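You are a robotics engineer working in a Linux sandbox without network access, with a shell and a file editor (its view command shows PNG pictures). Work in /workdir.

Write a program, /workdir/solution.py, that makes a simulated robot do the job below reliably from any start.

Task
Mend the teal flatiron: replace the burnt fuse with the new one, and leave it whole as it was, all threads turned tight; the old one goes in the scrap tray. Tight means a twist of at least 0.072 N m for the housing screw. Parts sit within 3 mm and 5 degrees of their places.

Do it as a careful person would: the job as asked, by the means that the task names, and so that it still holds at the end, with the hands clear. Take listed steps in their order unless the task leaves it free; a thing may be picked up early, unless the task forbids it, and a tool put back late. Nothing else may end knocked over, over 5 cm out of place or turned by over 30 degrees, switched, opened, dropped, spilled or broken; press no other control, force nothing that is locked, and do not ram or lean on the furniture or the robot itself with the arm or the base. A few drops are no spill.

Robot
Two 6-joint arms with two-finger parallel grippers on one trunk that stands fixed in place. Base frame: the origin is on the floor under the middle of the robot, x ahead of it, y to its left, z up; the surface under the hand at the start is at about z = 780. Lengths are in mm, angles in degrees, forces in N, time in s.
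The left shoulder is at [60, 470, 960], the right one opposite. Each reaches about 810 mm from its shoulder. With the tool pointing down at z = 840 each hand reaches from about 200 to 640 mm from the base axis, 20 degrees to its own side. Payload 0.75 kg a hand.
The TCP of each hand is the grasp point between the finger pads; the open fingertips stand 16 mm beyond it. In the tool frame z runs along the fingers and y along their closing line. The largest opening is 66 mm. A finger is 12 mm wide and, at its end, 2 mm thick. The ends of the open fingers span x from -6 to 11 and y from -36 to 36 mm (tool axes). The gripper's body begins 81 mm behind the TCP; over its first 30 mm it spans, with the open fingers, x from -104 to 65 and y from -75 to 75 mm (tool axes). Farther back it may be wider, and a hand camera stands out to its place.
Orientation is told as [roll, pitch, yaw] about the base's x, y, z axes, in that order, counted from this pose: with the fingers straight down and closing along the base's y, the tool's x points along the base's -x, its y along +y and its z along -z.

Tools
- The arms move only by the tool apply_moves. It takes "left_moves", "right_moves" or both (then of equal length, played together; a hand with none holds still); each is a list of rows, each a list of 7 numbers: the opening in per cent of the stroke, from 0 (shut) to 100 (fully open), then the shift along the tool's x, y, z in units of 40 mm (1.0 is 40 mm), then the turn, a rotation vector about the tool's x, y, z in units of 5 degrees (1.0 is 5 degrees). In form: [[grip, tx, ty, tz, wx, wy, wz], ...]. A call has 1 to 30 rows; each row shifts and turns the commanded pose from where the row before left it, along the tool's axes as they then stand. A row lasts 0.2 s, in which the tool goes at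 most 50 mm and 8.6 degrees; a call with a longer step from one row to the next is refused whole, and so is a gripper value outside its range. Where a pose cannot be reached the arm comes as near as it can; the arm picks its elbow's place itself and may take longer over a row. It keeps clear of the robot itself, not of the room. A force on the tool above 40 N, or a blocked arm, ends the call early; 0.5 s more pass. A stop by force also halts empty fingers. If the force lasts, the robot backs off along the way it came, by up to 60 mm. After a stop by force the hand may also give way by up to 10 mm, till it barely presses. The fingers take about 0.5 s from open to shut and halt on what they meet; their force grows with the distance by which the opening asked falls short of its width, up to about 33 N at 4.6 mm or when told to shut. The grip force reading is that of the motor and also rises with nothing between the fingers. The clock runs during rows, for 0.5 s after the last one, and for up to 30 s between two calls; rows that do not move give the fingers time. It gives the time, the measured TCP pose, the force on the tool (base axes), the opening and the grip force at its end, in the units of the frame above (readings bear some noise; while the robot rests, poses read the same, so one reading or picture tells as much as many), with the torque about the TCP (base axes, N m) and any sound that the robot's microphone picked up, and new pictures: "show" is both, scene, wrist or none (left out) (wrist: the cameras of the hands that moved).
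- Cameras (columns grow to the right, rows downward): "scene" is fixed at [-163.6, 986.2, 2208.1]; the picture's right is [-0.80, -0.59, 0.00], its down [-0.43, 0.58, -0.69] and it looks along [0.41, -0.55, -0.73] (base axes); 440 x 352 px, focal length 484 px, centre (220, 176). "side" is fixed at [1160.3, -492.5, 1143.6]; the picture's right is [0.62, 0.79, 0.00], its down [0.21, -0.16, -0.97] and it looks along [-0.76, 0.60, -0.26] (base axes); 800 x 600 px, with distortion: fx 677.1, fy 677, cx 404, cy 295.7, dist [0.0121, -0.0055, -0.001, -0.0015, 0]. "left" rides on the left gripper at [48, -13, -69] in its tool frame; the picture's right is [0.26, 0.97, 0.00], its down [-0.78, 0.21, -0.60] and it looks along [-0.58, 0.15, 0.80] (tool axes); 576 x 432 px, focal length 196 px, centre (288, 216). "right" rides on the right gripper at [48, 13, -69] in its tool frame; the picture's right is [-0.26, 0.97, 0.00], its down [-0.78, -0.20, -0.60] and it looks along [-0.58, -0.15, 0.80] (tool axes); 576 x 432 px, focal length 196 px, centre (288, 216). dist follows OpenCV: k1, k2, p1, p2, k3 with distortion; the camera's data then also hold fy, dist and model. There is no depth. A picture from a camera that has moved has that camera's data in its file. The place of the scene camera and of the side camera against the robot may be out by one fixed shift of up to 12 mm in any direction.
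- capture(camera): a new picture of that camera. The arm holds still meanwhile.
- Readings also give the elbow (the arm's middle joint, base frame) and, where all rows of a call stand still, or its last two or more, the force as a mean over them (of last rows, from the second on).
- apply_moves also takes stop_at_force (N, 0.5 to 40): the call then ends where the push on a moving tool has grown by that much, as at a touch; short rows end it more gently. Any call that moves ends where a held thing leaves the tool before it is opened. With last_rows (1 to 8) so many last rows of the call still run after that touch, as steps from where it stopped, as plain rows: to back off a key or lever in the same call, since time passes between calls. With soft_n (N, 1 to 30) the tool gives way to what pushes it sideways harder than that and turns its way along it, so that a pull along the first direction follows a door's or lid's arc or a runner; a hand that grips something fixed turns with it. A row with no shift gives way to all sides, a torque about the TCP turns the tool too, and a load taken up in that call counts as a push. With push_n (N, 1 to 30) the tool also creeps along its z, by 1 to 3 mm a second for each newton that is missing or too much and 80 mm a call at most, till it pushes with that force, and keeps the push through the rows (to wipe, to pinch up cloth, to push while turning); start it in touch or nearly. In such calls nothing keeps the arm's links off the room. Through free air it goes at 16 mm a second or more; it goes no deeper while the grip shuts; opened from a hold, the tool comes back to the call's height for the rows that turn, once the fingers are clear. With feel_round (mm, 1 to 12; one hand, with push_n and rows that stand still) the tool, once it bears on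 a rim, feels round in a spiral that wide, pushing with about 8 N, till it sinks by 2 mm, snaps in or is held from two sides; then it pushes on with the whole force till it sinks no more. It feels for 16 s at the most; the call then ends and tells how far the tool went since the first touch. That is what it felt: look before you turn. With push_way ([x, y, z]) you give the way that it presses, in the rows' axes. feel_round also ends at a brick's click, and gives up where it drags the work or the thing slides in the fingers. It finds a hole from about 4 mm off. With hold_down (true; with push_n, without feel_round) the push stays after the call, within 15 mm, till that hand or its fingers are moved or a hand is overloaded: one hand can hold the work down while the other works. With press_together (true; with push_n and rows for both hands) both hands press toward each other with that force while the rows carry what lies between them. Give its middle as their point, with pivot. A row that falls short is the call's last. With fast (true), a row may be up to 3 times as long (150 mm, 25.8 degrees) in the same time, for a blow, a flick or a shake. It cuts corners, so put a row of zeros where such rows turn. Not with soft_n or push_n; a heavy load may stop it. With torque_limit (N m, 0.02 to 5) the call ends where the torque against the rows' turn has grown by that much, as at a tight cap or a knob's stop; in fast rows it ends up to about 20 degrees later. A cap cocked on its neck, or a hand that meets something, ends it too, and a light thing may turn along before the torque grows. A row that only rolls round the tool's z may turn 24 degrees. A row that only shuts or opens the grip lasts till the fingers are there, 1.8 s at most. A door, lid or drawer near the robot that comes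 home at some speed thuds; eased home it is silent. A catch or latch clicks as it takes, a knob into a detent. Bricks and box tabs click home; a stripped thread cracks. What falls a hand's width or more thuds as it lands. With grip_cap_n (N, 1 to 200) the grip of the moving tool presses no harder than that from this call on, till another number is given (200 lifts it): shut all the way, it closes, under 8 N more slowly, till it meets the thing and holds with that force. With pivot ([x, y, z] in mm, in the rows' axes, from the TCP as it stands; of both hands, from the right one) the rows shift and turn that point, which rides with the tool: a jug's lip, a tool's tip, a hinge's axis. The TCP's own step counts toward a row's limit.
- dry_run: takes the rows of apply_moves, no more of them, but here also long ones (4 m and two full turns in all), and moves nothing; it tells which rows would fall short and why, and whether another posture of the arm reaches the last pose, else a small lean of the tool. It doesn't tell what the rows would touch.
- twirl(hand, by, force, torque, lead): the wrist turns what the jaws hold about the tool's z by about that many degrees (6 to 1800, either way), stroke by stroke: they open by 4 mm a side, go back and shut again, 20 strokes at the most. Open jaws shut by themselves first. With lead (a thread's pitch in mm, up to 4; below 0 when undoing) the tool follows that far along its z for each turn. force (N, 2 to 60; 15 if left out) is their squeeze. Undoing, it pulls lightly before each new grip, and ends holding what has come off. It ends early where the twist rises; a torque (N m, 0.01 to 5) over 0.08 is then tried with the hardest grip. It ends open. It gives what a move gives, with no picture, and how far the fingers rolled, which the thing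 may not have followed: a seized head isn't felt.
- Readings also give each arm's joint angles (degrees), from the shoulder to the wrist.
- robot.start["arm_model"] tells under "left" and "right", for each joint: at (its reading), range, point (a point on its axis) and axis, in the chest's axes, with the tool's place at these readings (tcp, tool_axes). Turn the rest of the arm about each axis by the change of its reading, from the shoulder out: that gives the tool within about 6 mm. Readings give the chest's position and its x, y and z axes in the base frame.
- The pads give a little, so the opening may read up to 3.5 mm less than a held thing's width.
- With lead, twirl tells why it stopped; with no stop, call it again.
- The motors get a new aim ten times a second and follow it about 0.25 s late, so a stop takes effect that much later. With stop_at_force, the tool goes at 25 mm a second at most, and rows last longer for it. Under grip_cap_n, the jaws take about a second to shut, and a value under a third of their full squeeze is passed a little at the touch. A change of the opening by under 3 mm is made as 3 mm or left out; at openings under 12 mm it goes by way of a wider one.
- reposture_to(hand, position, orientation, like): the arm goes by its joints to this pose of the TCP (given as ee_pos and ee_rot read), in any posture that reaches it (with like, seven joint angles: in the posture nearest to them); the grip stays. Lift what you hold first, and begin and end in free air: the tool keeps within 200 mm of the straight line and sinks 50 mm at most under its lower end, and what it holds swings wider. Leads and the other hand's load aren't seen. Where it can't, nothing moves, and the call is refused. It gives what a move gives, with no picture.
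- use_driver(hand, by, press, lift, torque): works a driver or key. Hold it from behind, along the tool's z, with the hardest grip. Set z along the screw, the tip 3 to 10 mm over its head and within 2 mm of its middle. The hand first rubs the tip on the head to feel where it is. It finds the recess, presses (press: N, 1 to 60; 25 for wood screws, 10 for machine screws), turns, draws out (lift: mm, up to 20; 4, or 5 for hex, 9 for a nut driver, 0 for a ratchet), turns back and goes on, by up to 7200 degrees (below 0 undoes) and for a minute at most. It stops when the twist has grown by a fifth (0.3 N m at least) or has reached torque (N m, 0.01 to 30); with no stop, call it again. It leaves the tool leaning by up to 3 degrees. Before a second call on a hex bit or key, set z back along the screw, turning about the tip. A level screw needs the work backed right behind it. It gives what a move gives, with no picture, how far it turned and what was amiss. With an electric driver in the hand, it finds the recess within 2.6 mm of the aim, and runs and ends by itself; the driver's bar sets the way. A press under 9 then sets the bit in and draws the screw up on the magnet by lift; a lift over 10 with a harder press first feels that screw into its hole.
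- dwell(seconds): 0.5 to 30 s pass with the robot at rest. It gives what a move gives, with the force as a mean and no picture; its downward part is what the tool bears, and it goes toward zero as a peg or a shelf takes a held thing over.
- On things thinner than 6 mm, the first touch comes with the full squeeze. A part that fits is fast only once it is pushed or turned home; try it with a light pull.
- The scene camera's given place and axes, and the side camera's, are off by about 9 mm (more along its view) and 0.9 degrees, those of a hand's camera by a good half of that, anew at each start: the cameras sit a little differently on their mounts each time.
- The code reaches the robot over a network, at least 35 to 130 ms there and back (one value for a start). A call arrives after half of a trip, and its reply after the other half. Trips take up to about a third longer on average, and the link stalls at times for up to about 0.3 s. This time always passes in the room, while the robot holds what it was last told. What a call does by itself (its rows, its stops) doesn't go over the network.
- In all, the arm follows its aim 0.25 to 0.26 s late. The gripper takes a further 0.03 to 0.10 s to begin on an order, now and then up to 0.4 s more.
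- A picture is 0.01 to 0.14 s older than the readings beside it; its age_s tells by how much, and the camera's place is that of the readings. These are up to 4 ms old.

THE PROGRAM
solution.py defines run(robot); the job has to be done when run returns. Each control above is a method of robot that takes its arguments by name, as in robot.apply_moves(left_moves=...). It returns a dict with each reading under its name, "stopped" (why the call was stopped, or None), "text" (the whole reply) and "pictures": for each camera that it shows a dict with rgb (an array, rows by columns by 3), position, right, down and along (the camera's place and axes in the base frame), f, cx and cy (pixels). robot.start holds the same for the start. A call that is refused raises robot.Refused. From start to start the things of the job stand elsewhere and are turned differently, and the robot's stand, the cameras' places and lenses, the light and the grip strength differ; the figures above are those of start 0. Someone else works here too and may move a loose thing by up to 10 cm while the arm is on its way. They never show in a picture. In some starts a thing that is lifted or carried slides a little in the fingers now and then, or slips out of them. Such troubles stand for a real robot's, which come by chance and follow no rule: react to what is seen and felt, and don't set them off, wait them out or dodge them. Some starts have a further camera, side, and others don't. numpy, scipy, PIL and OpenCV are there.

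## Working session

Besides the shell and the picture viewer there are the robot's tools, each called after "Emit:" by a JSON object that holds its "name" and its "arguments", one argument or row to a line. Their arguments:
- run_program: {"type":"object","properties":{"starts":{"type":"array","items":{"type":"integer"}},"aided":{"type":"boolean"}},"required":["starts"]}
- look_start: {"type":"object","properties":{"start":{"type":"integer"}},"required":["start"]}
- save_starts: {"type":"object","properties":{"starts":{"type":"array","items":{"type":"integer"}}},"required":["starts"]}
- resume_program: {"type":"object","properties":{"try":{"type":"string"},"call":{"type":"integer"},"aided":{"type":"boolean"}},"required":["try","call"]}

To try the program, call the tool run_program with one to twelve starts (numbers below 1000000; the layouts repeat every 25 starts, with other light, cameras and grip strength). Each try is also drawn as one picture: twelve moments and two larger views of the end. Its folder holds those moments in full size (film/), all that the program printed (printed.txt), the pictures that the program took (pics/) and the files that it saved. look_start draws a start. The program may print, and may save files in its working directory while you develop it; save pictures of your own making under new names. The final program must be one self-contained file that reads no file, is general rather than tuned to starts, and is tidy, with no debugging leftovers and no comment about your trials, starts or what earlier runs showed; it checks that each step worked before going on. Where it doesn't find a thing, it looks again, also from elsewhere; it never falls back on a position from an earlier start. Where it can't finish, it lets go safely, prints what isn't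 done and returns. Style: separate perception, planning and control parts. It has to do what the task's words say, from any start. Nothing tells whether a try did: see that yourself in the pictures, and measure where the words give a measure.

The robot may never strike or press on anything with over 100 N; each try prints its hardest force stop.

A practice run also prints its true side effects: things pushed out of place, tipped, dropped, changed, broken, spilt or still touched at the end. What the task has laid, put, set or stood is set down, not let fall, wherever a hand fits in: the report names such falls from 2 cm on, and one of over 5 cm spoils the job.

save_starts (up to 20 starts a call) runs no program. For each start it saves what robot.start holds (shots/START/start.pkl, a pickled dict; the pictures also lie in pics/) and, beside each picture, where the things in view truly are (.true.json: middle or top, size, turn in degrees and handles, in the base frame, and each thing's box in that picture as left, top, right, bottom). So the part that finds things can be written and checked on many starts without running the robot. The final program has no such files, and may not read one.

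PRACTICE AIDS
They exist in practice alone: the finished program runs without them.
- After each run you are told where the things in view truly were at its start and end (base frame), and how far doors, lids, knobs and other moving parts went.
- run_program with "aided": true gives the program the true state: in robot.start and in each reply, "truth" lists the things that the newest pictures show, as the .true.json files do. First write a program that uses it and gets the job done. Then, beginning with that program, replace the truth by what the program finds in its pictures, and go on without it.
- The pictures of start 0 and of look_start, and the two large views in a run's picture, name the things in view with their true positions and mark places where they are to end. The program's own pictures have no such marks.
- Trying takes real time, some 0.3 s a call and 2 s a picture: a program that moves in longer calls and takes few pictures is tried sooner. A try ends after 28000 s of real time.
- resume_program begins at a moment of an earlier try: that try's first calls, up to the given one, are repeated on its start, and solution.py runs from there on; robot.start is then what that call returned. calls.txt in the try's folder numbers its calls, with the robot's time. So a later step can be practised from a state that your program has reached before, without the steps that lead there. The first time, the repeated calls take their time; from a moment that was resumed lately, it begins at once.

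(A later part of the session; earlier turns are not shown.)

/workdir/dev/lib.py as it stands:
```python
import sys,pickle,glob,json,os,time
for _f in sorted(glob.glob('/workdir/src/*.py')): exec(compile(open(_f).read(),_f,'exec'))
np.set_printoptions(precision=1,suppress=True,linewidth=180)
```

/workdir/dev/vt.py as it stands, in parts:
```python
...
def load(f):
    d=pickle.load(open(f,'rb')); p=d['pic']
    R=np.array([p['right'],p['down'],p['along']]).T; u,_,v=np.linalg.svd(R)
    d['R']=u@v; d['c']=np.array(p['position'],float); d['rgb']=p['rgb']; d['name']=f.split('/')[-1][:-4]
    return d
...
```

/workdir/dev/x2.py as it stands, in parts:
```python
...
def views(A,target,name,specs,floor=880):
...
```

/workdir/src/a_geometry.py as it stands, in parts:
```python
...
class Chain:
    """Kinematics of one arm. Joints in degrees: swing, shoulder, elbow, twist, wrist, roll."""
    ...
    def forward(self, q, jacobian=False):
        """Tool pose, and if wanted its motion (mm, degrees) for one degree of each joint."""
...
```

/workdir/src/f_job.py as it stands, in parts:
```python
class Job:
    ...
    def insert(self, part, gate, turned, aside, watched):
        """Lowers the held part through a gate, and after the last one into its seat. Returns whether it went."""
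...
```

```bash
cd /workdir; sed -n 1243,1256p runs/064_start210/calls.txt | cut -c1-420; python3 - <<'E'
import pickle, numpy as np
np.set_printoptions(precision=2, suppress=True, linewidth=200)
m=pickle.load(open('runs/064_start210/moves.pkl','rb'))
for r in m:
    if 1242<=r[0]<=1251:
        print(r[0], r[1]); 
        for n,v in zip('q0 cmd0 rows q1 cmd1 force aim'.split(), r[2:]):
            if n=='rows': print('  rows', np.array(v)[:3], len(v))
            elif n!='aim': print('  ',n, np.array(v))
E
cat dev/trace.py | head -120
```

```text
1243 2242.5 s apply_moves
1244 2243.5 s apply_moves
1245 2244.3 s reposture_to
1246 2247.4 s apply_moves
1247 2248.4 s apply_moves
1248 2249.4 s apply_moves
1249 2250.4 s apply_moves
1250 2251.4 s apply_moves
1251 2252.3 s apply_moves
1252 2253.3 s apply_moves
1253 2254.3 s apply_moves
1254 2255.2 s apply_moves
1255 2256.2 s apply_moves
1256 2257.2 s apply_moves
1242 right
   q0 [ 54.59  23.24  95.83  -4.12  46.   167.59]
   cmd0 [ 54.67  22.84  95.39  -3.88  46.03 167.4 ]


# ---- development trace (not part of the final program) ----
import re, pickle, builtins, time, traceback, os, copy
np.set_printoptions(precision=1, suppress=True, linewidth=220)
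_logf = open('log.txt', 'w'); _D = [0]; _J = [None]; _N = [0]; _CALLS = [0]; _T = [0.0]
def log(*a): builtins.print('%6.1f %4d' % (_T[0], _CALLS[0]), ' ' * _D[0] + ' '.join(str(x) for x in a), file=_logf, flush=True)
def _p(pose):
    return '%s y%.1f t%.1f' % (pose[:3, 3], heading(pose), np.degrees(np.arccos(min(abs(pose[2, 2]), 1))))
def _s(a):
    if isinstance(a, Arm): return a.side
    if isinstance(a, Part): return a.name
    if isinstance(a, Thing): return 'iron' if SOLEPLATE in a.shapes else 'tray' if TRAY in a.shapes else 'thing'
    if isinstance(a, Grip): return 'grip(%s lean %s w %s hd %.0f)' % (a.arm.side, a.lean, a.hold.width, heading(a.pose))
    if isinstance(a, Move): return 'move(%s -> %s)' % (_s(a.grip), _p(a.pose))
    if isinstance(a, Stance): return 'stance(%s %s lean %s to %s sw %s)' % (a.arm.side, *a[1:])
    if isinstance(a, View): return 'v%d' % getattr(a, 'n', -1)
    if isinstance(a, np.ndarray) and a.shape == (4, 4): return _p(a)
    if isinstance(a, (list, tuple)): return '[' + ','.join(_s(x) for x in a[:4]) + ('..' if len(a) > 4 else '') + ']'
    if isinstance(a, (float, np.floating)): return '%.2f' % a
    return str(a)
def _wrap(cls, name, after=None, before=True):
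    f = getattr(cls, name, None)
    if f is None: return
    def g(self, *a, **k):
        if before: log('>' + name, *map(_s, a))
        _D[0] += 1; t = time.process_time()
        try: r = f(self, *a, **k)
        finally: _D[0] -= 1
        if after:
            x = after(self, a, r); t = time.process_time() - t
            log('<' + name, x, '(cpu %.1f)' % t if t > 1.5 else '')
        return r
    setattr(cls, name, g)
def _arm(A, T=None):
    o = A.reply
    return '%s %s F%s tz %.3f gap %.1f' % (A.pose[:3, 3], '' if T is None else 'e%s' % offset(T, A.pose), A.force, np.dot(o[A.side + '_ft_torque'], A.pose[:3, 2]), A.gap)
_take = Arm.take; _SEEN = {}
def _take2(self, reply):
    _take(self, reply); _T[0] = reply['time_s']
    x = [l for l in reply['text'].splitlines() if 'heard' in l]
    for l in reply['text'].splitlines():
        key = re.sub(r'[-0-9., \[\]]+', '#', l)[:60]; _SEEN[key] = _SEEN.get(key, 0) + 1
        if not re.match(r'(time_s|left_|right_|chest|truth|heard)', l) and _SEEN[key] < 6: log('TEXT', l[:260])
    if x or reply['stopped']: log('!!', x, (reply['stopped'] or '')[:160], 'F', self.force)
Arm.take = _take2
_CENTRES = {'skirt': (0, 0, 26), 'tank': (-15, 0, 42.5), 'housing': (-1, 0, 82), 'heel rest': (-117, 0, 64), 'soleplate': (-15, 0, 30), 'new fuse': (-72, 0, 19.5), 'burnt fuse': (-72, 0, 19.5)}
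class _Counted:
    def __init__(self, robot): self._r = robot; self.start = robot.start; self.Refused = robot.Refused; self.last = None
    def __getattr__(self, n):
        f = getattr(self._r, n)
        def g(*a, **k):
            if time.time() - _W > _LIMIT: raise _Done()
            _CALLS[0] += 1; r = f(*a, **k); self.last = r; return r
        return g
_view = Arm.view
VIEWS = []
def _shapes(thing): return [next((n for n, v in globals().items() if v is s), None) or next('HEADS.' + e for e, v in HEADS.items() if v is s) for s in thing.shapes]
def _view2(self):
    v = _view(self); v.n = _N[0]; _N[0] += 1
    truth = self.robot.last.get('truth') or []; J = _J[0]
    d = dict(side=self.side, q=self.q.copy(), gap=self.gap, values=self.calibration.values.copy(), mount=self.calibration.mount, gains=self.gains.copy(), truth=truth,
             pic={k: x for k, x in self.picture.items() if k != 'rgb'}, iron=(_shapes(J.iron), J.iron.pose.copy()), board=J.bench.board.pose.copy(),
             loose=[(t.name, _shapes(t), t.pose.copy()) for t in J.bench.loose], held=J.held and J.held.name, t=_T[0], call=_CALLS[0])
    VIEWS.append(d); pickle.dump((self.robot.start['arm_model'], VIEWS), open('views.pkl', 'wb'))
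    if _SAVE_PICS: cv2.imwrite('v%03d.png' % v.n, self.picture['rgb'][..., ::-1])
    out = []
    for t in truth:
        key = next((k for k in ('soleplate', 'screw', 'needle') if k in t['name'] and 'driver' not in t['name']), None) or next((p.name for p in J.bench.loose if p.name in t['name']), None)
        if key and 'centre' in t and _LAST.get((key, round(t['centre'][1] / 60))) != (t['centre'], t.get('yaw'), t.get('tilt')):
            _LAST[key, round(t['centre'][1] / 60)] = (t['centre'], t.get('yaw'), t.get('tilt')); out.append('%s %s y%s t%s' % (key, [round(x) for x in t['centre']], t.get('yaw'), t.get('tilt')))
    log('VIEW', v.n, self.side, '| '.join(out))
    return v
_LIMIT = 5400; _W = time.time(); _LAST = {}; _SAVE_PICS = False
Arm.view = _view2
_Sighting = Bench.sighting
def _sighting(self, thing, views, spread, pose=None, **o):
    s = _Sighting(self, thing, views, spread, pose, **o); ref = thing.pose if pose is None else pose
    if not _QUIET[0]: log('sight', _s(thing), 'q%.2f n%d' % (s.quality, s.count), 'd', np.r_[apply(s.pose, thing.middle) - apply(ref, thing.middle), offset(ref, s.pose)[3:]], 'sd', s.doubt)
    return s
Bench.sighting = _sighting; _QUIET = [0]
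_seek = Bench.seek
def _seek2(self, thing, *a, **k):
    _QUIET[0] += 1
    try: r = _seek(self, thing, *a, **k)
    finally: _QUIET[0] -= 1
    log('seek', _s(thing), r, *( (thing.place, 'y%.1f' % heading(thing.pose)) if r else ())); return r
Bench.seek = _seek2
for _n in 'search pick set_down release insert stand_over turn_screw lost close_on bring draw_out stand_up'.split(): _wrap(Job, _n)
_wrap(Job, 'travel', lambda s, a, r: _s(a[0]) + ' ' + _arm(a[0], a[1]), False)
_wrap(Job, 'locate', lambda s, a, r: '%s %s %s' % (_s(a[0]), a[0].place, _p(a[0].pose)), False)
_wrap(Job, 'calibrate', lambda s, a, r: '%s %s iron %s board %s' % (a[0].side, a[0].calibration.values, _p(s.iron.pose), _p(s.bench.board.pose)))
_wrap(Job, 'ready', lambda s, a, r: _arm(a[0].arm, a[1]), False)
_wrap(Job, 'needle_enters', lambda s, a, r: r, False); _wrap(Job, 'screws_enter', lambda s, a, r: r)
def _tr(J, x):
    at = apply(J.iron.pose, (x, 0, DECK)); T = VIEWS[-1]['truth']
    S = [(round(t['centre'][2]), t.get('tilt') or 0) for t in T if 'screw' in t['name'] and 'driver' not in t['name'] and 'centre' in t and np.linalg.norm(np.array(t['centre'])[:2] - at[:2]) < 30 and t['centre'][2] > 845]
    return 'true h %s screw %s' % ([t['centre'][2] - 874 for t in T if 'teal housing' in t['name'] and 'centre' in t], S)
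_wrap(Bench, 'screw_beside', lambda s, a, r: 'WATCH x %.0f %s %s' % (a[2], r and 'h %.1f err %s upset %.1f' % r, _tr(_J[0], a[2])), False)
_wrap(Job, 'hanging_screws', lambda s, a, r: r, False)
_wrap(Arm, 'creep', lambda s, a, r: 'drop %.1f now z %.1f %s' % (a[1], apply(s.pose, a[0])[2], _arm(s)))
_wrap(Arm, 'glide', lambda s, a, r: _arm(s, a[0]), False); _wrap(Arm, 'rise', lambda s, a, r: _arm(s, a[0]), False)
_fk = find_knob
def find_knob(*a):
    r = _fk(*a); log('knob', r); return r
_wrap(Arm, 'thread', lambda s, a, r: '%s focus e%s' % (_arm(s, a[0]), -s.error(a[0], a[1])), False)
for _n in ('stands_out', 'resists'): _wrap(Job, _n, lambda s, a, r: '%s %s turned %.2f' % (a[1:], r, s.out[a[0].end]), False)
_wrap(Job, 'pick', lambda s, a, r: _arm(a[1].arm), False)
_wrap(Job, 'back_off', lambda s, a, r: _arm(a[0]), False)
for _n in ('parking', 'carry', 'turning_stance', 'cradle', 'side_view'): _wrap(Planner, _n, lambda s, a, r: _s(r), False)
_wrap(Arm, 'settle', lambda s, a, r: _arm(s, a[0]) + (' focus e%s' % -s.error(a[0], a[4]) if len(a) > 4 else ''), False)
_wrap(Arm, 'sink', lambda s, a, r: _s(r) + ' ' + _arm(s, a[0]), False)
for _n in ('grip', 'press', 'strokes'): _wrap(Arm, _n, lambda s, a, r: _s(a) + ' ' + _arm(s), False)
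_fh = find_head
def find_head(view, housing, place, *a):
    r = _fh(view, housing, place, *a); log('head', r, 'in tool', apply(inverse(view.tool), place)); return r
_resync = Arm.resync
def _resync2(self):
    q, c, p = self.q.copy(), self.command.copy(), self.pose; _resync(self); d = offset(p, self.pose)
    if np.abs(d).max() > 1.5 or np.abs(c - self.idle).max() > 2.5 or (c == self.command).all(): log('resync', self.side, 'lead was', c - q, 'moved', d, 'REFUSED' * bool((c == self.command).all()))Traceback (most recent call last):
  File "<stdin>", line 8, in <module>
IndexError: too many indices for array: array is 0-dimensional, but 1 were indexed
```

View /workdir/runs/064_start210/film.png

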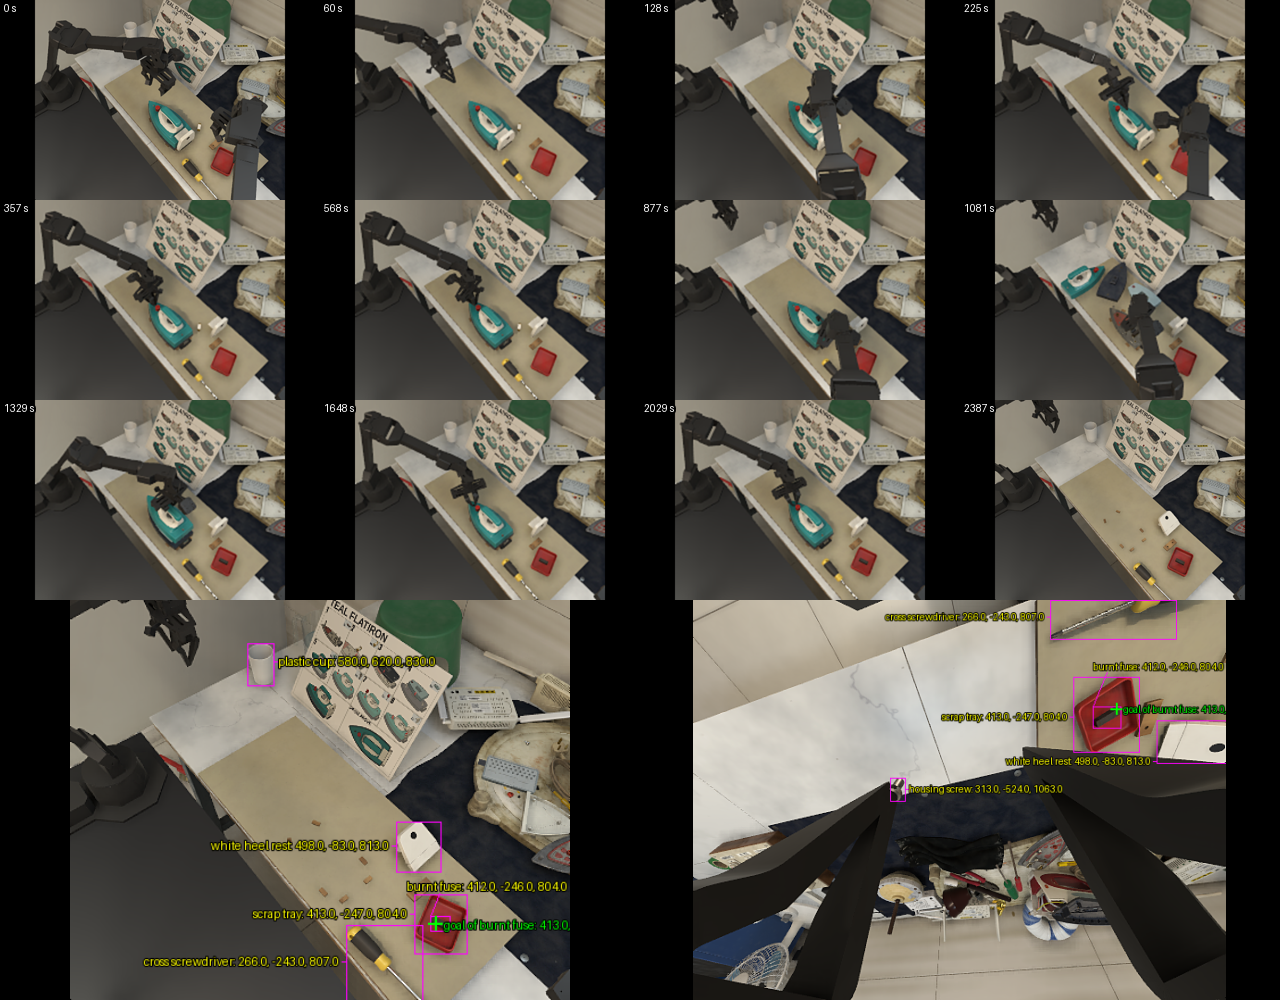

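```bash
cd /workdir; sed -n 636,712p runs/064_start210/log.txt | cut -c1-230; python3 - <<'E'
import pickle, numpy as np
np.set_printoptions(precision=2, suppress=True, linewidth=200)
m=pickle.load(open('runs/064_start210/moves.pkl','rb'))
for r in m:
    if 1244<=r[0]<=1250:
        print(r[0], r[1], *[np.array(v) for v in r[2:8]]); 
E
```

```text
1300.3  696 == put the housing on wall 1918
1300.3  696 >bring housing [[347.8  33.2 789. ] y91.5 t0.1] [[-0.1  0.  54. ]]
1300.3  696  <carry [move(grip(left lean 0 w 29.5 hd -0) -> [347.8  33.2 789. ] y91.5 t0.1),True] 
1300.3  696   >pick housing grip(left lean 0 w 29.5 hd -0)
1300.3  696    >close_on housing grip(left lean 0 w 29.5 hd -0)
1308.3  698      <travel left [337.8 358.8 929.2] e[-0.1 -0.   0.7 -0.1 -0.4  0.1] F[-0.1  0.9 -0.2] tz -0.020 gap 45.0 
1308.3  699      VIEW 85 left 
1308.3  699      sight housing q0.90 n205 d [-0.   0.1  0.9  0.1  0.2  0. ] sd [0.4 0.1 0.3 0.1 0.3 0.2]
1308.3  699     <locate housing [358.1 359.  835.2] [358.  359.2 760.5] y-0.1 t0.2 
1310.8  702     VIEW 86 left 
1310.8  702     sight housing q0.90 n192 d [-0.1 -0.2  0.7  0.1  0.2 -0. ] sd [0.4 0.1 0.3 0.1 0.3 0.2]
1310.8  702     <settle [337.2 358.2 902.3] e[-0.6 -0.5  1.  -0.1 -0.5  0.1] F[ 1.1 -0.2  2.1] tz -0.020 gap 45.0 
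1314.8  706     <sink [0.53,False] [337.7 359.  883.9] e[-0.1  0.2  0.5 -0.1  0.1  0.2] F[-0.1  0.3  2.1] tz -0.050 gap 45.0 
1314.8  706     <settle [337.7 359.  883.9] e[-0.1  0.2  0.5 -0.1  0.1  0.2] F[-0.1  0.3  2.1] tz -0.050 gap 45.0 
1316.2  707     <grip [0,3] [338.1 359.  883.7]  F[0.1 0.8 7. ] tz 0.019 gap 29.6 
1318.7  709    <back_off [337.8 360.  932.5]  F[-0.4 -0.5 -5.5] tz 0.010 gap 29.6 
1318.7  709  <pick [337.8 360.  932.5]  F[-0.4 -0.5 -5.5] tz 0.010 gap 29.6 
1327.8  712  resync left lead was [-0.1 -3.2 -0.3 -0.  -0.2 -0.3] moved [-0.1  0.2 -2.   0.1  0.1  0. ] 
1327.8  712 <travel left [347.2  13.4 963.1] e[-0.9  0.5 -8.8  0.8  0.4 -0.2] F[ 1.9 -4.2 -1.1] tz 0.031 gap 29.6 
1327.8  712 >insert housing [41,[54.10,0,16],3.00,0.75] [0. 0. 0.] y0.0 t0.0 [0. 0. 0.] True
1327.8  713   VIEW 87 left housing [352, 36, 925] y92.0 t1| screw [351, 117, 902] y159.0 t1| needle [352, 92, 892] y100.0 t1
1327.8  713   sight housing q0.85 n167 d [-0.2  0.5 -0.4  0.   0.  -0. ] sd [0.4 0.1 0.2 0.1 0.2 0.2]
1327.8  713  <weigh_up [-0.4 -0.2  0.4 -0.   0.   0. ] F[ 1.9 -4.2 -1.1] 
1327.8  713  sight iron q0.00 n0 d [0. 0. 0. 0. 0. 0.] sd [1.5 1.5 0.5 0.2 0.2 1. ]
1327.8  713  sight iron q0.00 n0 d [0. 0. 0. 0. 0. 0.] sd [6.  6.  0.5 0.2 0.2 4. ]
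1338.9  724   <settle [349.5  11.7 956.5] e[ 1.  -0.7 -1.5  0.4  0.4  0.3] F[ 0.1 -0.4 -4.4] tz -0.020 gap 29.6 focus e[-0.   0.1 -0.9  0.4  0.4  0.3] 
1338.9  724   >creep [ 75.   -0.2 107.4] 6.06
1344.1  728   <creep drop 6.1 now z 841.2 [349.4  12.  947.7]  F[-3.8  4.8 -3.4] tz 0.009 gap 29.6 
1344.1  728  <thread [349.4  12.  947.7] e[ 1.  -0.4 -5.7  0.7  0.5  0.3] F[-3.8  4.8 -3.4] tz 0.009 gap 29.6 focus e[-0.4  0.9 -4.7  0.7  0.5  0.3] 
1345.1  729  <sink [-0.48,False] [350.5  10.3 944. ] e[ 2.1 -2.2 -0.5  0.4  0.4  0.3] F[ 0.5 -1.  -1.2] tz 0.009 gap 29.6 
1345.1  729   <side_view [232.6  66.3 911.4] y76.8 t62.0 
1345.1  729  <needle_enters True (cpu 43.7)
1345.1  729 >insert housing [8,[-13.30,0,50],0.70,[0.15,0.50,0]] [0. 0. 0.] y0.0 t0.0 [0. 0. 0.] True
1345.1  730   VIEW 88 left housing [354, 33, 900] y92.0 t1| screw [352, 114, 877] y160.0 t1| needle [353, 89, 867] y100.0 t1
1345.1  730   sight housing q0.84 n168 d [-0. -0. -0. -0.  0. -0.] sd [0.3 0.1 0.2 0.1 0.2 0.2]
1345.1  730  <weigh_up [ 0. -0.  0. -0. -0.  0.] F[ 0.5 -1.  -1.2] 
1345.1  730  sight iron q0.00 n0 d [0. 0. 0. 0. 0. 0.] sd [1.5 1.5 0.5 0.2 0.2 1. ]
1345.1  730  sight iron q0.00 n0 d [0. 0. 0. 0. 0. 0.] sd [6.  6.  0.5 0.2 0.2 4. ]
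1377.2  731   <side_view [263.5 109.1 881.1] y96.5 t62.0 
1400.2  736   VIEW 89 right housing [352, 35, 887] y92.0 t1| screw [350, 116, 864] y159.0 t1| needle [352, 89, 854] y100.0 t1
1400.2  736    sight housing q0.77 n144 d [-0.5 -1.4  5.3  0.1 -0.1  0.1] sd [0.3 0.4 0.3 0.2 0.2 0.3]
1400.2  736    sight iron q0.43 n166 d [ 0.3 -0.9  0.9 -0.  -0.  -0.2] sd [0.3 0.7 1.  0.2 0.4 0.3]
1400.2  736    head [-1.  -0.1] in tool [-3.8 30.8 73.1]
1400.2  736   <screw_beside WATCH x 81 h 13.2 err [-0.4 -1.7  3.6] upset 0.0 true h [13.0] screw [(864, 1)] 
1400.2  736   <side_view [ 261.3 -120.4  878.3] y91.5 t62.0 
1408.4  739   VIEW 90 right housing [352, 35, 888] y92.0 t1| screw [356, -73, 863] y-21.0 t1| needle [352, 89, 855] y100.0 t1
1408.4  739    sight housing q0.48 n73 d [ 0.5 -2.9  0.6 -0.3 -0.  -0.3] sd [0.4 1.1 1.2 0.2 0.6 0.3]
1408.4  739    sight iron q0.56 n112 d [ 1.1 -0.5 -0.5  0.4 -0.   0.3] sd [0.3 0.9 1.4 0.2 0.5 0.3]
1408.4  739    head [0.2 5.6] in tool [41.  27.9 87.6]
1408.4  739   <screw_beside WATCH x -108 h 7.7 err [-0.  -2.   1.1] upset 5.6 true h [14.0] screw [(863, 1)] 
1408.4  739  <hanging_screws ([81.3], array([-0.4, -1.7,  2. ])) (cpu 8.3)
1427.0  758   <settle [349.7  13.3 920.9] e[ 0.7 -0.7 -1.6  0.5  0.3 -0.1] F[ 0.2  2.5 -1.6] tz 0.030 gap 29.6 focus e[ 0.4  0.  -1.5  0.5  0.3 -0.1] 
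1427.0  758   >creep [ 7.5 -0.2 73.5] 3.18
1430.8  762   <creep drop 3.2 now z 841.9 [348.5  13.9 915.3]  F[ 1.2 -3.  -0.9] tz -0.010 gap 29.6 
1430.8  762  <thread [348.5  13.9 915.3] e[-0.3 -0.3 -3.2  0.3  0.4 -0.2] F[ 1.2 -3.  -0.9] tz -0.010 gap 29.6 focus e[-0.8  0.1 -3.1  0.3  0.4 -0.2] 
1430.8  762  >screws_enter [81.30]
1438.3  765   VIEW 91 right housing [354, 36, 876] y92.0 t1| screw [353, 117, 855] y160.0 t0| needle [354, 91, 844] y101.0 t1| burnt fuse [424, -254, 804] y-158.0 t0| soleplate [355, 22, 822] y91.0 t0
1438.3  765    sight housing q0.78 n173 d [ 0.3 -0.2 -0.4  0.7  0.   0. ] sd [0.3 0.4 0.3 0.2 0.2 0.3]
1438.3  765    sight iron q0.58 n162 d [-0.2  0.3  2.2  0.   0.1 -0.1] sd [0.3 0.8 1.  0.2 0.4 0.3]
1438.3  765    head [-1. -1.] in tool [-2.2 24.2 82.5]
1438.3  765   <screw_beside WATCH x 81 h 1.9 err [-0.3 -1.2 -1.5] upset 0.0 true h [2.0] screw [(855, 0)] 
1438.3  765  <screws_enter True 
1443.5  770  <sink [0.31,True] [349.9  12.6 912.8] e[ 1.1 -1.5  0.3  0.7  0.6 -0.2] F[-2.8  4.2  9.9] tz 0.327 gap 29.6 
1443.5  770 >release
1445.6  772  <grip [46,3] [349.9  12.6 914. ]  F[-2.3  4.1 -1.7] tz 0.000 gap 45.6 
1447.9  774  <back_off [350.5  13.6 958.5]  F[-3.1  5.3 -1.1] tz -0.040 gap 45.6 
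1467.3  778  <travel right [ 309.9 -494.6 1081.8] e[-0.1 -1.1  1.8  0.2 -0.4 -0.4] F[0.6 0.3 0. ] tz -0.020 gap 65.9 (cpu 3.1)
1469.7  780  <travel left [350.4  13.4 954.7] e[ 0.5  0.7 -3.   0.4  0.1 -0. ] F[-0.7  1.3 -1.4] tz -0.020 gap 45.6 
1469.7  781  VIEW 92 left needle [354, 90, 843] y100.0 t0| soleplate [355, 21, 822] y91.0 t0
1469.7  781  sight iron q0.90 n204 d [ 1.1  0.3  0.2 -0.2  0.2 -0.2] sd [0.3 0.1 0.3 0.1 0.2 0.2]
1469.7  781 <locate iron [348.9  25.8 856. ] [348.5  33.3 789.3] y91.3 t0.3 (cpu 3.5)
1469.7  781 == turn the nose screw tight wall 2222
1469.7  781 >stand_over nose
1469.7  781  <turning_stance stance(left nose lean 16 to 0 sw 22.5) 
1479.4  784   <travel left [349.  119.7 912.3] e[ 2.2  1.4 -0.1 -0.1 -0.3  0.2] F[ 0.3  0.  -0.1] tz -0.010 gap 29.6 
1479.4  785   VIEW 93 left 
1479.4  785   sight iron q0.81 n139 d [ 0.4 -0.6  0.3 -0.1  0.1 -0.1] sd [0.6 0.2 0.6 0.2 0.4 0.2]
1244 right [ 54.7   23.32  96.68  -4.48  44.7  168.12] [ 54.67  20.9   97.22  -4.39  44.11 167.94] 1 [ 54.69  23.33  96.7   -4.45  44.62 167.66] [ 54.67  23.3   97.22  -4.62  44.11 167.94] [ 0.5 -1.5  7.1]
1246 right [ 54.7   23.33  96.7   -4.49  44.61 167.68] [ 54.68  22.01  96.4   -4.48  44.54 167.63] 0 [ 54.74  23.29  96.69  -4.48  44.64 167.7 ] [ 54.68  22.01  96.4   -4.48  44.54 167.63] [-0.05 -0.18  0.  ]
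1247 right [ 54.74  23.29  96.69  -4.48  44.64 167.7 ] [ 54.68  22.01  96.4   -4.48  44.54 167.63] 1 [ 54.7   23.28  96.68  -4.68  44.11 168.23] [ 54.58  23.12  96.4   -4.48  43.56 168.03] [-1.3 -1.2  1.8]
1248 right [ 54.7   23.28  96.68  -4.68  44.11 168.23] [ 54.58  23.12  96.4   -4.48  43.56 168.03] 1 [ 52.46  20.18  96.4   -7.29  43.35 167.36] [ 52.46  20.18  96.4   -7.29  43.35 167.36] [-0.1  0.3 -2.5]
1249 right [ 52.46  20.18  96.4   -7.29  43.35 167.36] [ 52.46  20.18  96.4   -7.29  43.35 167.36] 1 [ 51.63  20.11  93.95  -6.29  44.93 165.8 ] [ 51.43  21.84  93.98  -5.81  45.06 165.13] [-2.9 -2.4 -0.7]
1250 right [ 51.63  20.11  93.95  -6.29  44.93 165.8 ] [ 51.43  21.84  93.98  -5.81  45.06 165.13] 1 [ 50.83  20.11  92.14  -5.29  46.03 164.33] [ 50.75  21.75  92.08  -4.82  45.89 163.58] [-3.1 -2.8 -1.9]
```

```bash
cd /workdir; cat dev/rv.py | head -50; cat > /tmp/drift.py <<'E'
import sys; sys.path.insert(0,'dev')
from lib import *
import pickle
np.set_printoptions(precision=1, suppress=True, linewidth=200)
for s in [200,201,202,203,204,205,208,210,212,217,222,223]:
    model, V = pickle.load(open('runs/064_start%d/views.pkl'%s,'rb'))
    out=[]
    for k,d in enumerate(V):
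        ch=Chain(model[d['side']], np.array([0,0,960.]))
        p=(ch.forward(d['q'])@d['mount'])[:3,3]
        e=np.array(d['pic']['position'])-p
        if np.linalg.norm(e)>1.0: out.append('%d%s %s'%(k,d['side'][0],e))
    print(s,len(V),out)
E
python3 /tmp/drift.py
```

```text
"""load the views of a run: V=load('054_start30'); V[k].bench is the belief just before that view"""
exec(open('/workdir/dev/lib.py').read())
sys.path.insert(0,'/workdir/dev')
def _shape(n): return HEADS[n[6:]] if n.startswith('HEADS.') else globals()[n]
class Views:
    def __init__(s,run):
        s.dir=glob.glob('/workdir/runs/'+run)[0] if not run.startswith('/') else run
        s.model,s.D=pickle.load(open(s.dir+'/views.pkl','rb'))
        s.files=[f for f in sorted(glob.glob(s.dir+'/pics/*.png'),key=lambda f:int(f.split('/')[-1].split('_')[0])) if not f.split('/')[-1].startswith('000') and 'scene' not in f.split('/')[-1]] or sorted(glob.glob(s.dir+'/v*.png'))
    def __len__(s): return len(s.D)
    def __getitem__(s,k):
        d=s.D[k]; c=Calibration(Chain(s.model[d['side']],np.array([0,0,960.])),d['mount']); c.values=d['values']
        raw=cv2.imread(s.files[k])[...,::-1].copy(); v=View(dict(d['pic'],rgb=raw),c,d['q'],d['gap']); v.develop(d['gains']); v.raw=raw; v.name='%s v%d'%(s.dir.split('start')[-1],k); v.d=d; v.truth=d['truth']
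        B=v.bench=Bench(Thing([_shape(n) for n in d['iron'][0]],d['iron'][1],'iron')); B.board.pose=d['board']; B.loose=[Thing([_shape(n) for n in sh],p,nm) for nm,sh,p in d['loose']]
        v.balance(B.board,B.others()); return v
    def true(s,k,name): return [t for t in s.D[k]['truth'] if name in t['name']]
load=Views
def draw(view,outlines=(),s=2,crop=None,gam=.8,label='',r=.8):
    im=cv2.resize(np.clip(view.rgb,0,255).astype(np.uint8),None,fx=s,fy=s,interpolation=cv2.INTER_CUBIC); im=(255*(im/255.)**gam).astype(np.uint8)
    for o,P in outlines:
        for a,w,e in zip(view.project(apply(P,o.points)),o.weights,o.misses(P)):
            if abs(a).max()<3000: cv2.circle(im,(int((a[0]*s-.5)*8),int((a[1]*s-.5)*8)),int(8*r),(0,255,0) if w>.3 and abs(e)<1.2 else (255,0,255),-1,cv2.LINE_AA,3)
    if crop is not None: im=im[int(crop[1]*s):int(crop[3]*s),int(crop[0]*s):int(crop[2]*s)].copy()
    cv2.putText(im,view.name+' '+label,(3,12),0,.45,(255,255,0),1,cv2.LINE_AA); return im
def show(v,thing=None,spread=Bench.LYING,**k):
    thing=thing or v.bench.iron; S=v.bench.sighting(thing,[v],spread)
    return draw(v,[(S.outlines[0],S.pose)],label='q%.2f n%d'%(S.quality,S.count),**k)
def around(v,p,w=60,h=45):
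    u=np.clip(v.project(np.array(p,float)),(w,h),v.size-(w,h)).astype(int); return (u[0]-w,u[1]-h,u[0]+w,u[1]+h)
def sheet(ims,cols=2,out='/workdir/v/m.png'):
    h=max(i.shape[0] for i in ims); w=max(i.shape[1] for i in ims); ims=[np.pad(i,((0,h-i.shape[0]),(0,w-i.shape[1]),(0,0))) for i in ims]; ims+=[ims[0]*0]*(-len(ims)%cols)
    cv2.imwrite(out,np.vstack([np.hstack(ims[i:i+cols]) for i in range(0,len(ims),cols)])[...,::-1])
200 128 ['86l [ 1.3 -0.5 -4. ]']
201 138 ['30l [-0.7 -0.6 -0.4]', '56l [-1.1 -0.1  0.2]', '57l [-1.2 -0.2 -0. ]', '88l [-1.  -0.2 -0.2]', '91l [-1.1  0.3  0.2]', '94r [-1. -0. -0.]', '95l [-0.2 -1.7 -2.5]', '98r [-0.6  1.1  1.5]', '133l [-0.9 -0.4 -0.1]']
202 90 []
203 160 ['5l [ 0.4 -0.9  0.3]', '6l [-0.2 -1.   0.4]', '29l [-0.7 -0.9  0.4]', '41l [-1.  -0.7 -0.2]', '42l [-0.8 -0.9  0.1]', '43l [-0.4 -1.1  0. ]', '44l [-0.6 -0.8  0.1]', '46l [-0.9 -0.7 -0.1]', '48l [-1.  -0.6  0.1]', '99l [ 1.2 -1.5 -2.5]', '102r [-0.3  0.6  1.2]', '107l [-1.  -0.5  0.1]', '115l [-1.1 -0.4 -0.1]', '120l [-0.9 -0.5  0.2]']
204 163 ['9l [0.9 0.2 0.6]', '33l [1.1 0.1 0.2]', '36l [ 0.8  0.7 -0.2]', '61l [0.9 0.1 0.5]', '107l [ 0.3  1.  -0. ]', '115l [ 0.5  0.3 -3.3]', '118r [-0.4  1.   1.6]', '130l [ 1.  -0.2  0.2]']
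205 150 ['87l [ 0.8 -0.2 -1.2]']
208 119 ['89l [-0.1  0.4 -1.3]', '100l [-0.4 -0.9  0.3]']
210 144 ['69r [-0.2  1.  -0.2]', '88l [-1.  -0.3 -6. ]']
212 167 ['2l [ 1.3  0.3 -0.3]', '3l [ 0.9  0.6 -0.3]', '4l [ 0.9 -1.2  0.2]', '6l [ 0.6 -0.7 -0.5]', '29l [ 0.7 -1.3  0.4]', '37l [ 0.7 -0.9 -0.1]', '40l [ 1.1 -0.8  0.1]', '41l [ 0.9 -0.8 -0. ]', '42l [ 0.9 -0.6 -0. ]', '43l [ 0.8 -0.7 -0. ]', '44l [ 0.8 -0.9 -0.3]', '69l [ 0.2  0.8 -0.5]', '90l [ 0.5  0.8 -0.4]', '96l [ 0.6 -1.  -3.1]', '99r [-0.1  0.9  0.9]', '107l [ 0.3 -1.  -0. ]', '108l [ 0.4 -0.9 -0.2]', '109l [ 0.5 -0.9 -0.3]', '112l [ 0.4 -1.1 -0.1]', '117l [ 0.3 -1.   0. ]', '118l [ 0.3 -1.   0. ]', '119l [ 0.4 -1.  -0. ]', '120l [ 0.5 -0.9 -0.1]']
217 207 ['2l [ 1.  -0.1  0.3]', '110l [ 0.6 -0.1 -1.8]']
222 183 ['5l [-0.4 -0.6  0.8]', '89l [-0.4 -0.6  0.7]', '90l [-0.7 -0.5  0.6]', '113l [-0.7 -0.3 -3.6]', '129l [ 0.4  0.9 -0.3]']
223 140 ['7l [-0.2 -1.   0.1]', '8l [-1.1 -0.8  0.3]', '29l [-0.9 -0.5  0.3]', '51l [-1.1 -0.4 -0.3]', '53l [-0.9 -0.2 -0.4]', '64l [-0.9  0.7 -0.1]', '71l [-0.2 -0.6 -1. ]', '73l [-1.  -0.6 -0. ]', '74l [-1.1 -0.6  0.1]', '75l [-0.9  0.5 -0.4]', '77l [-1.2 -0.2 -0.3]', '78l [-0.9 -0.4 -0.3]', '89l [-0.9 -0.4 -0.5]', '91l [-0.6  0.1 -4.8]', '96l [-0.8 -0.6 -0.4]', '135l [-1.  -0.2 -0.2]']
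```

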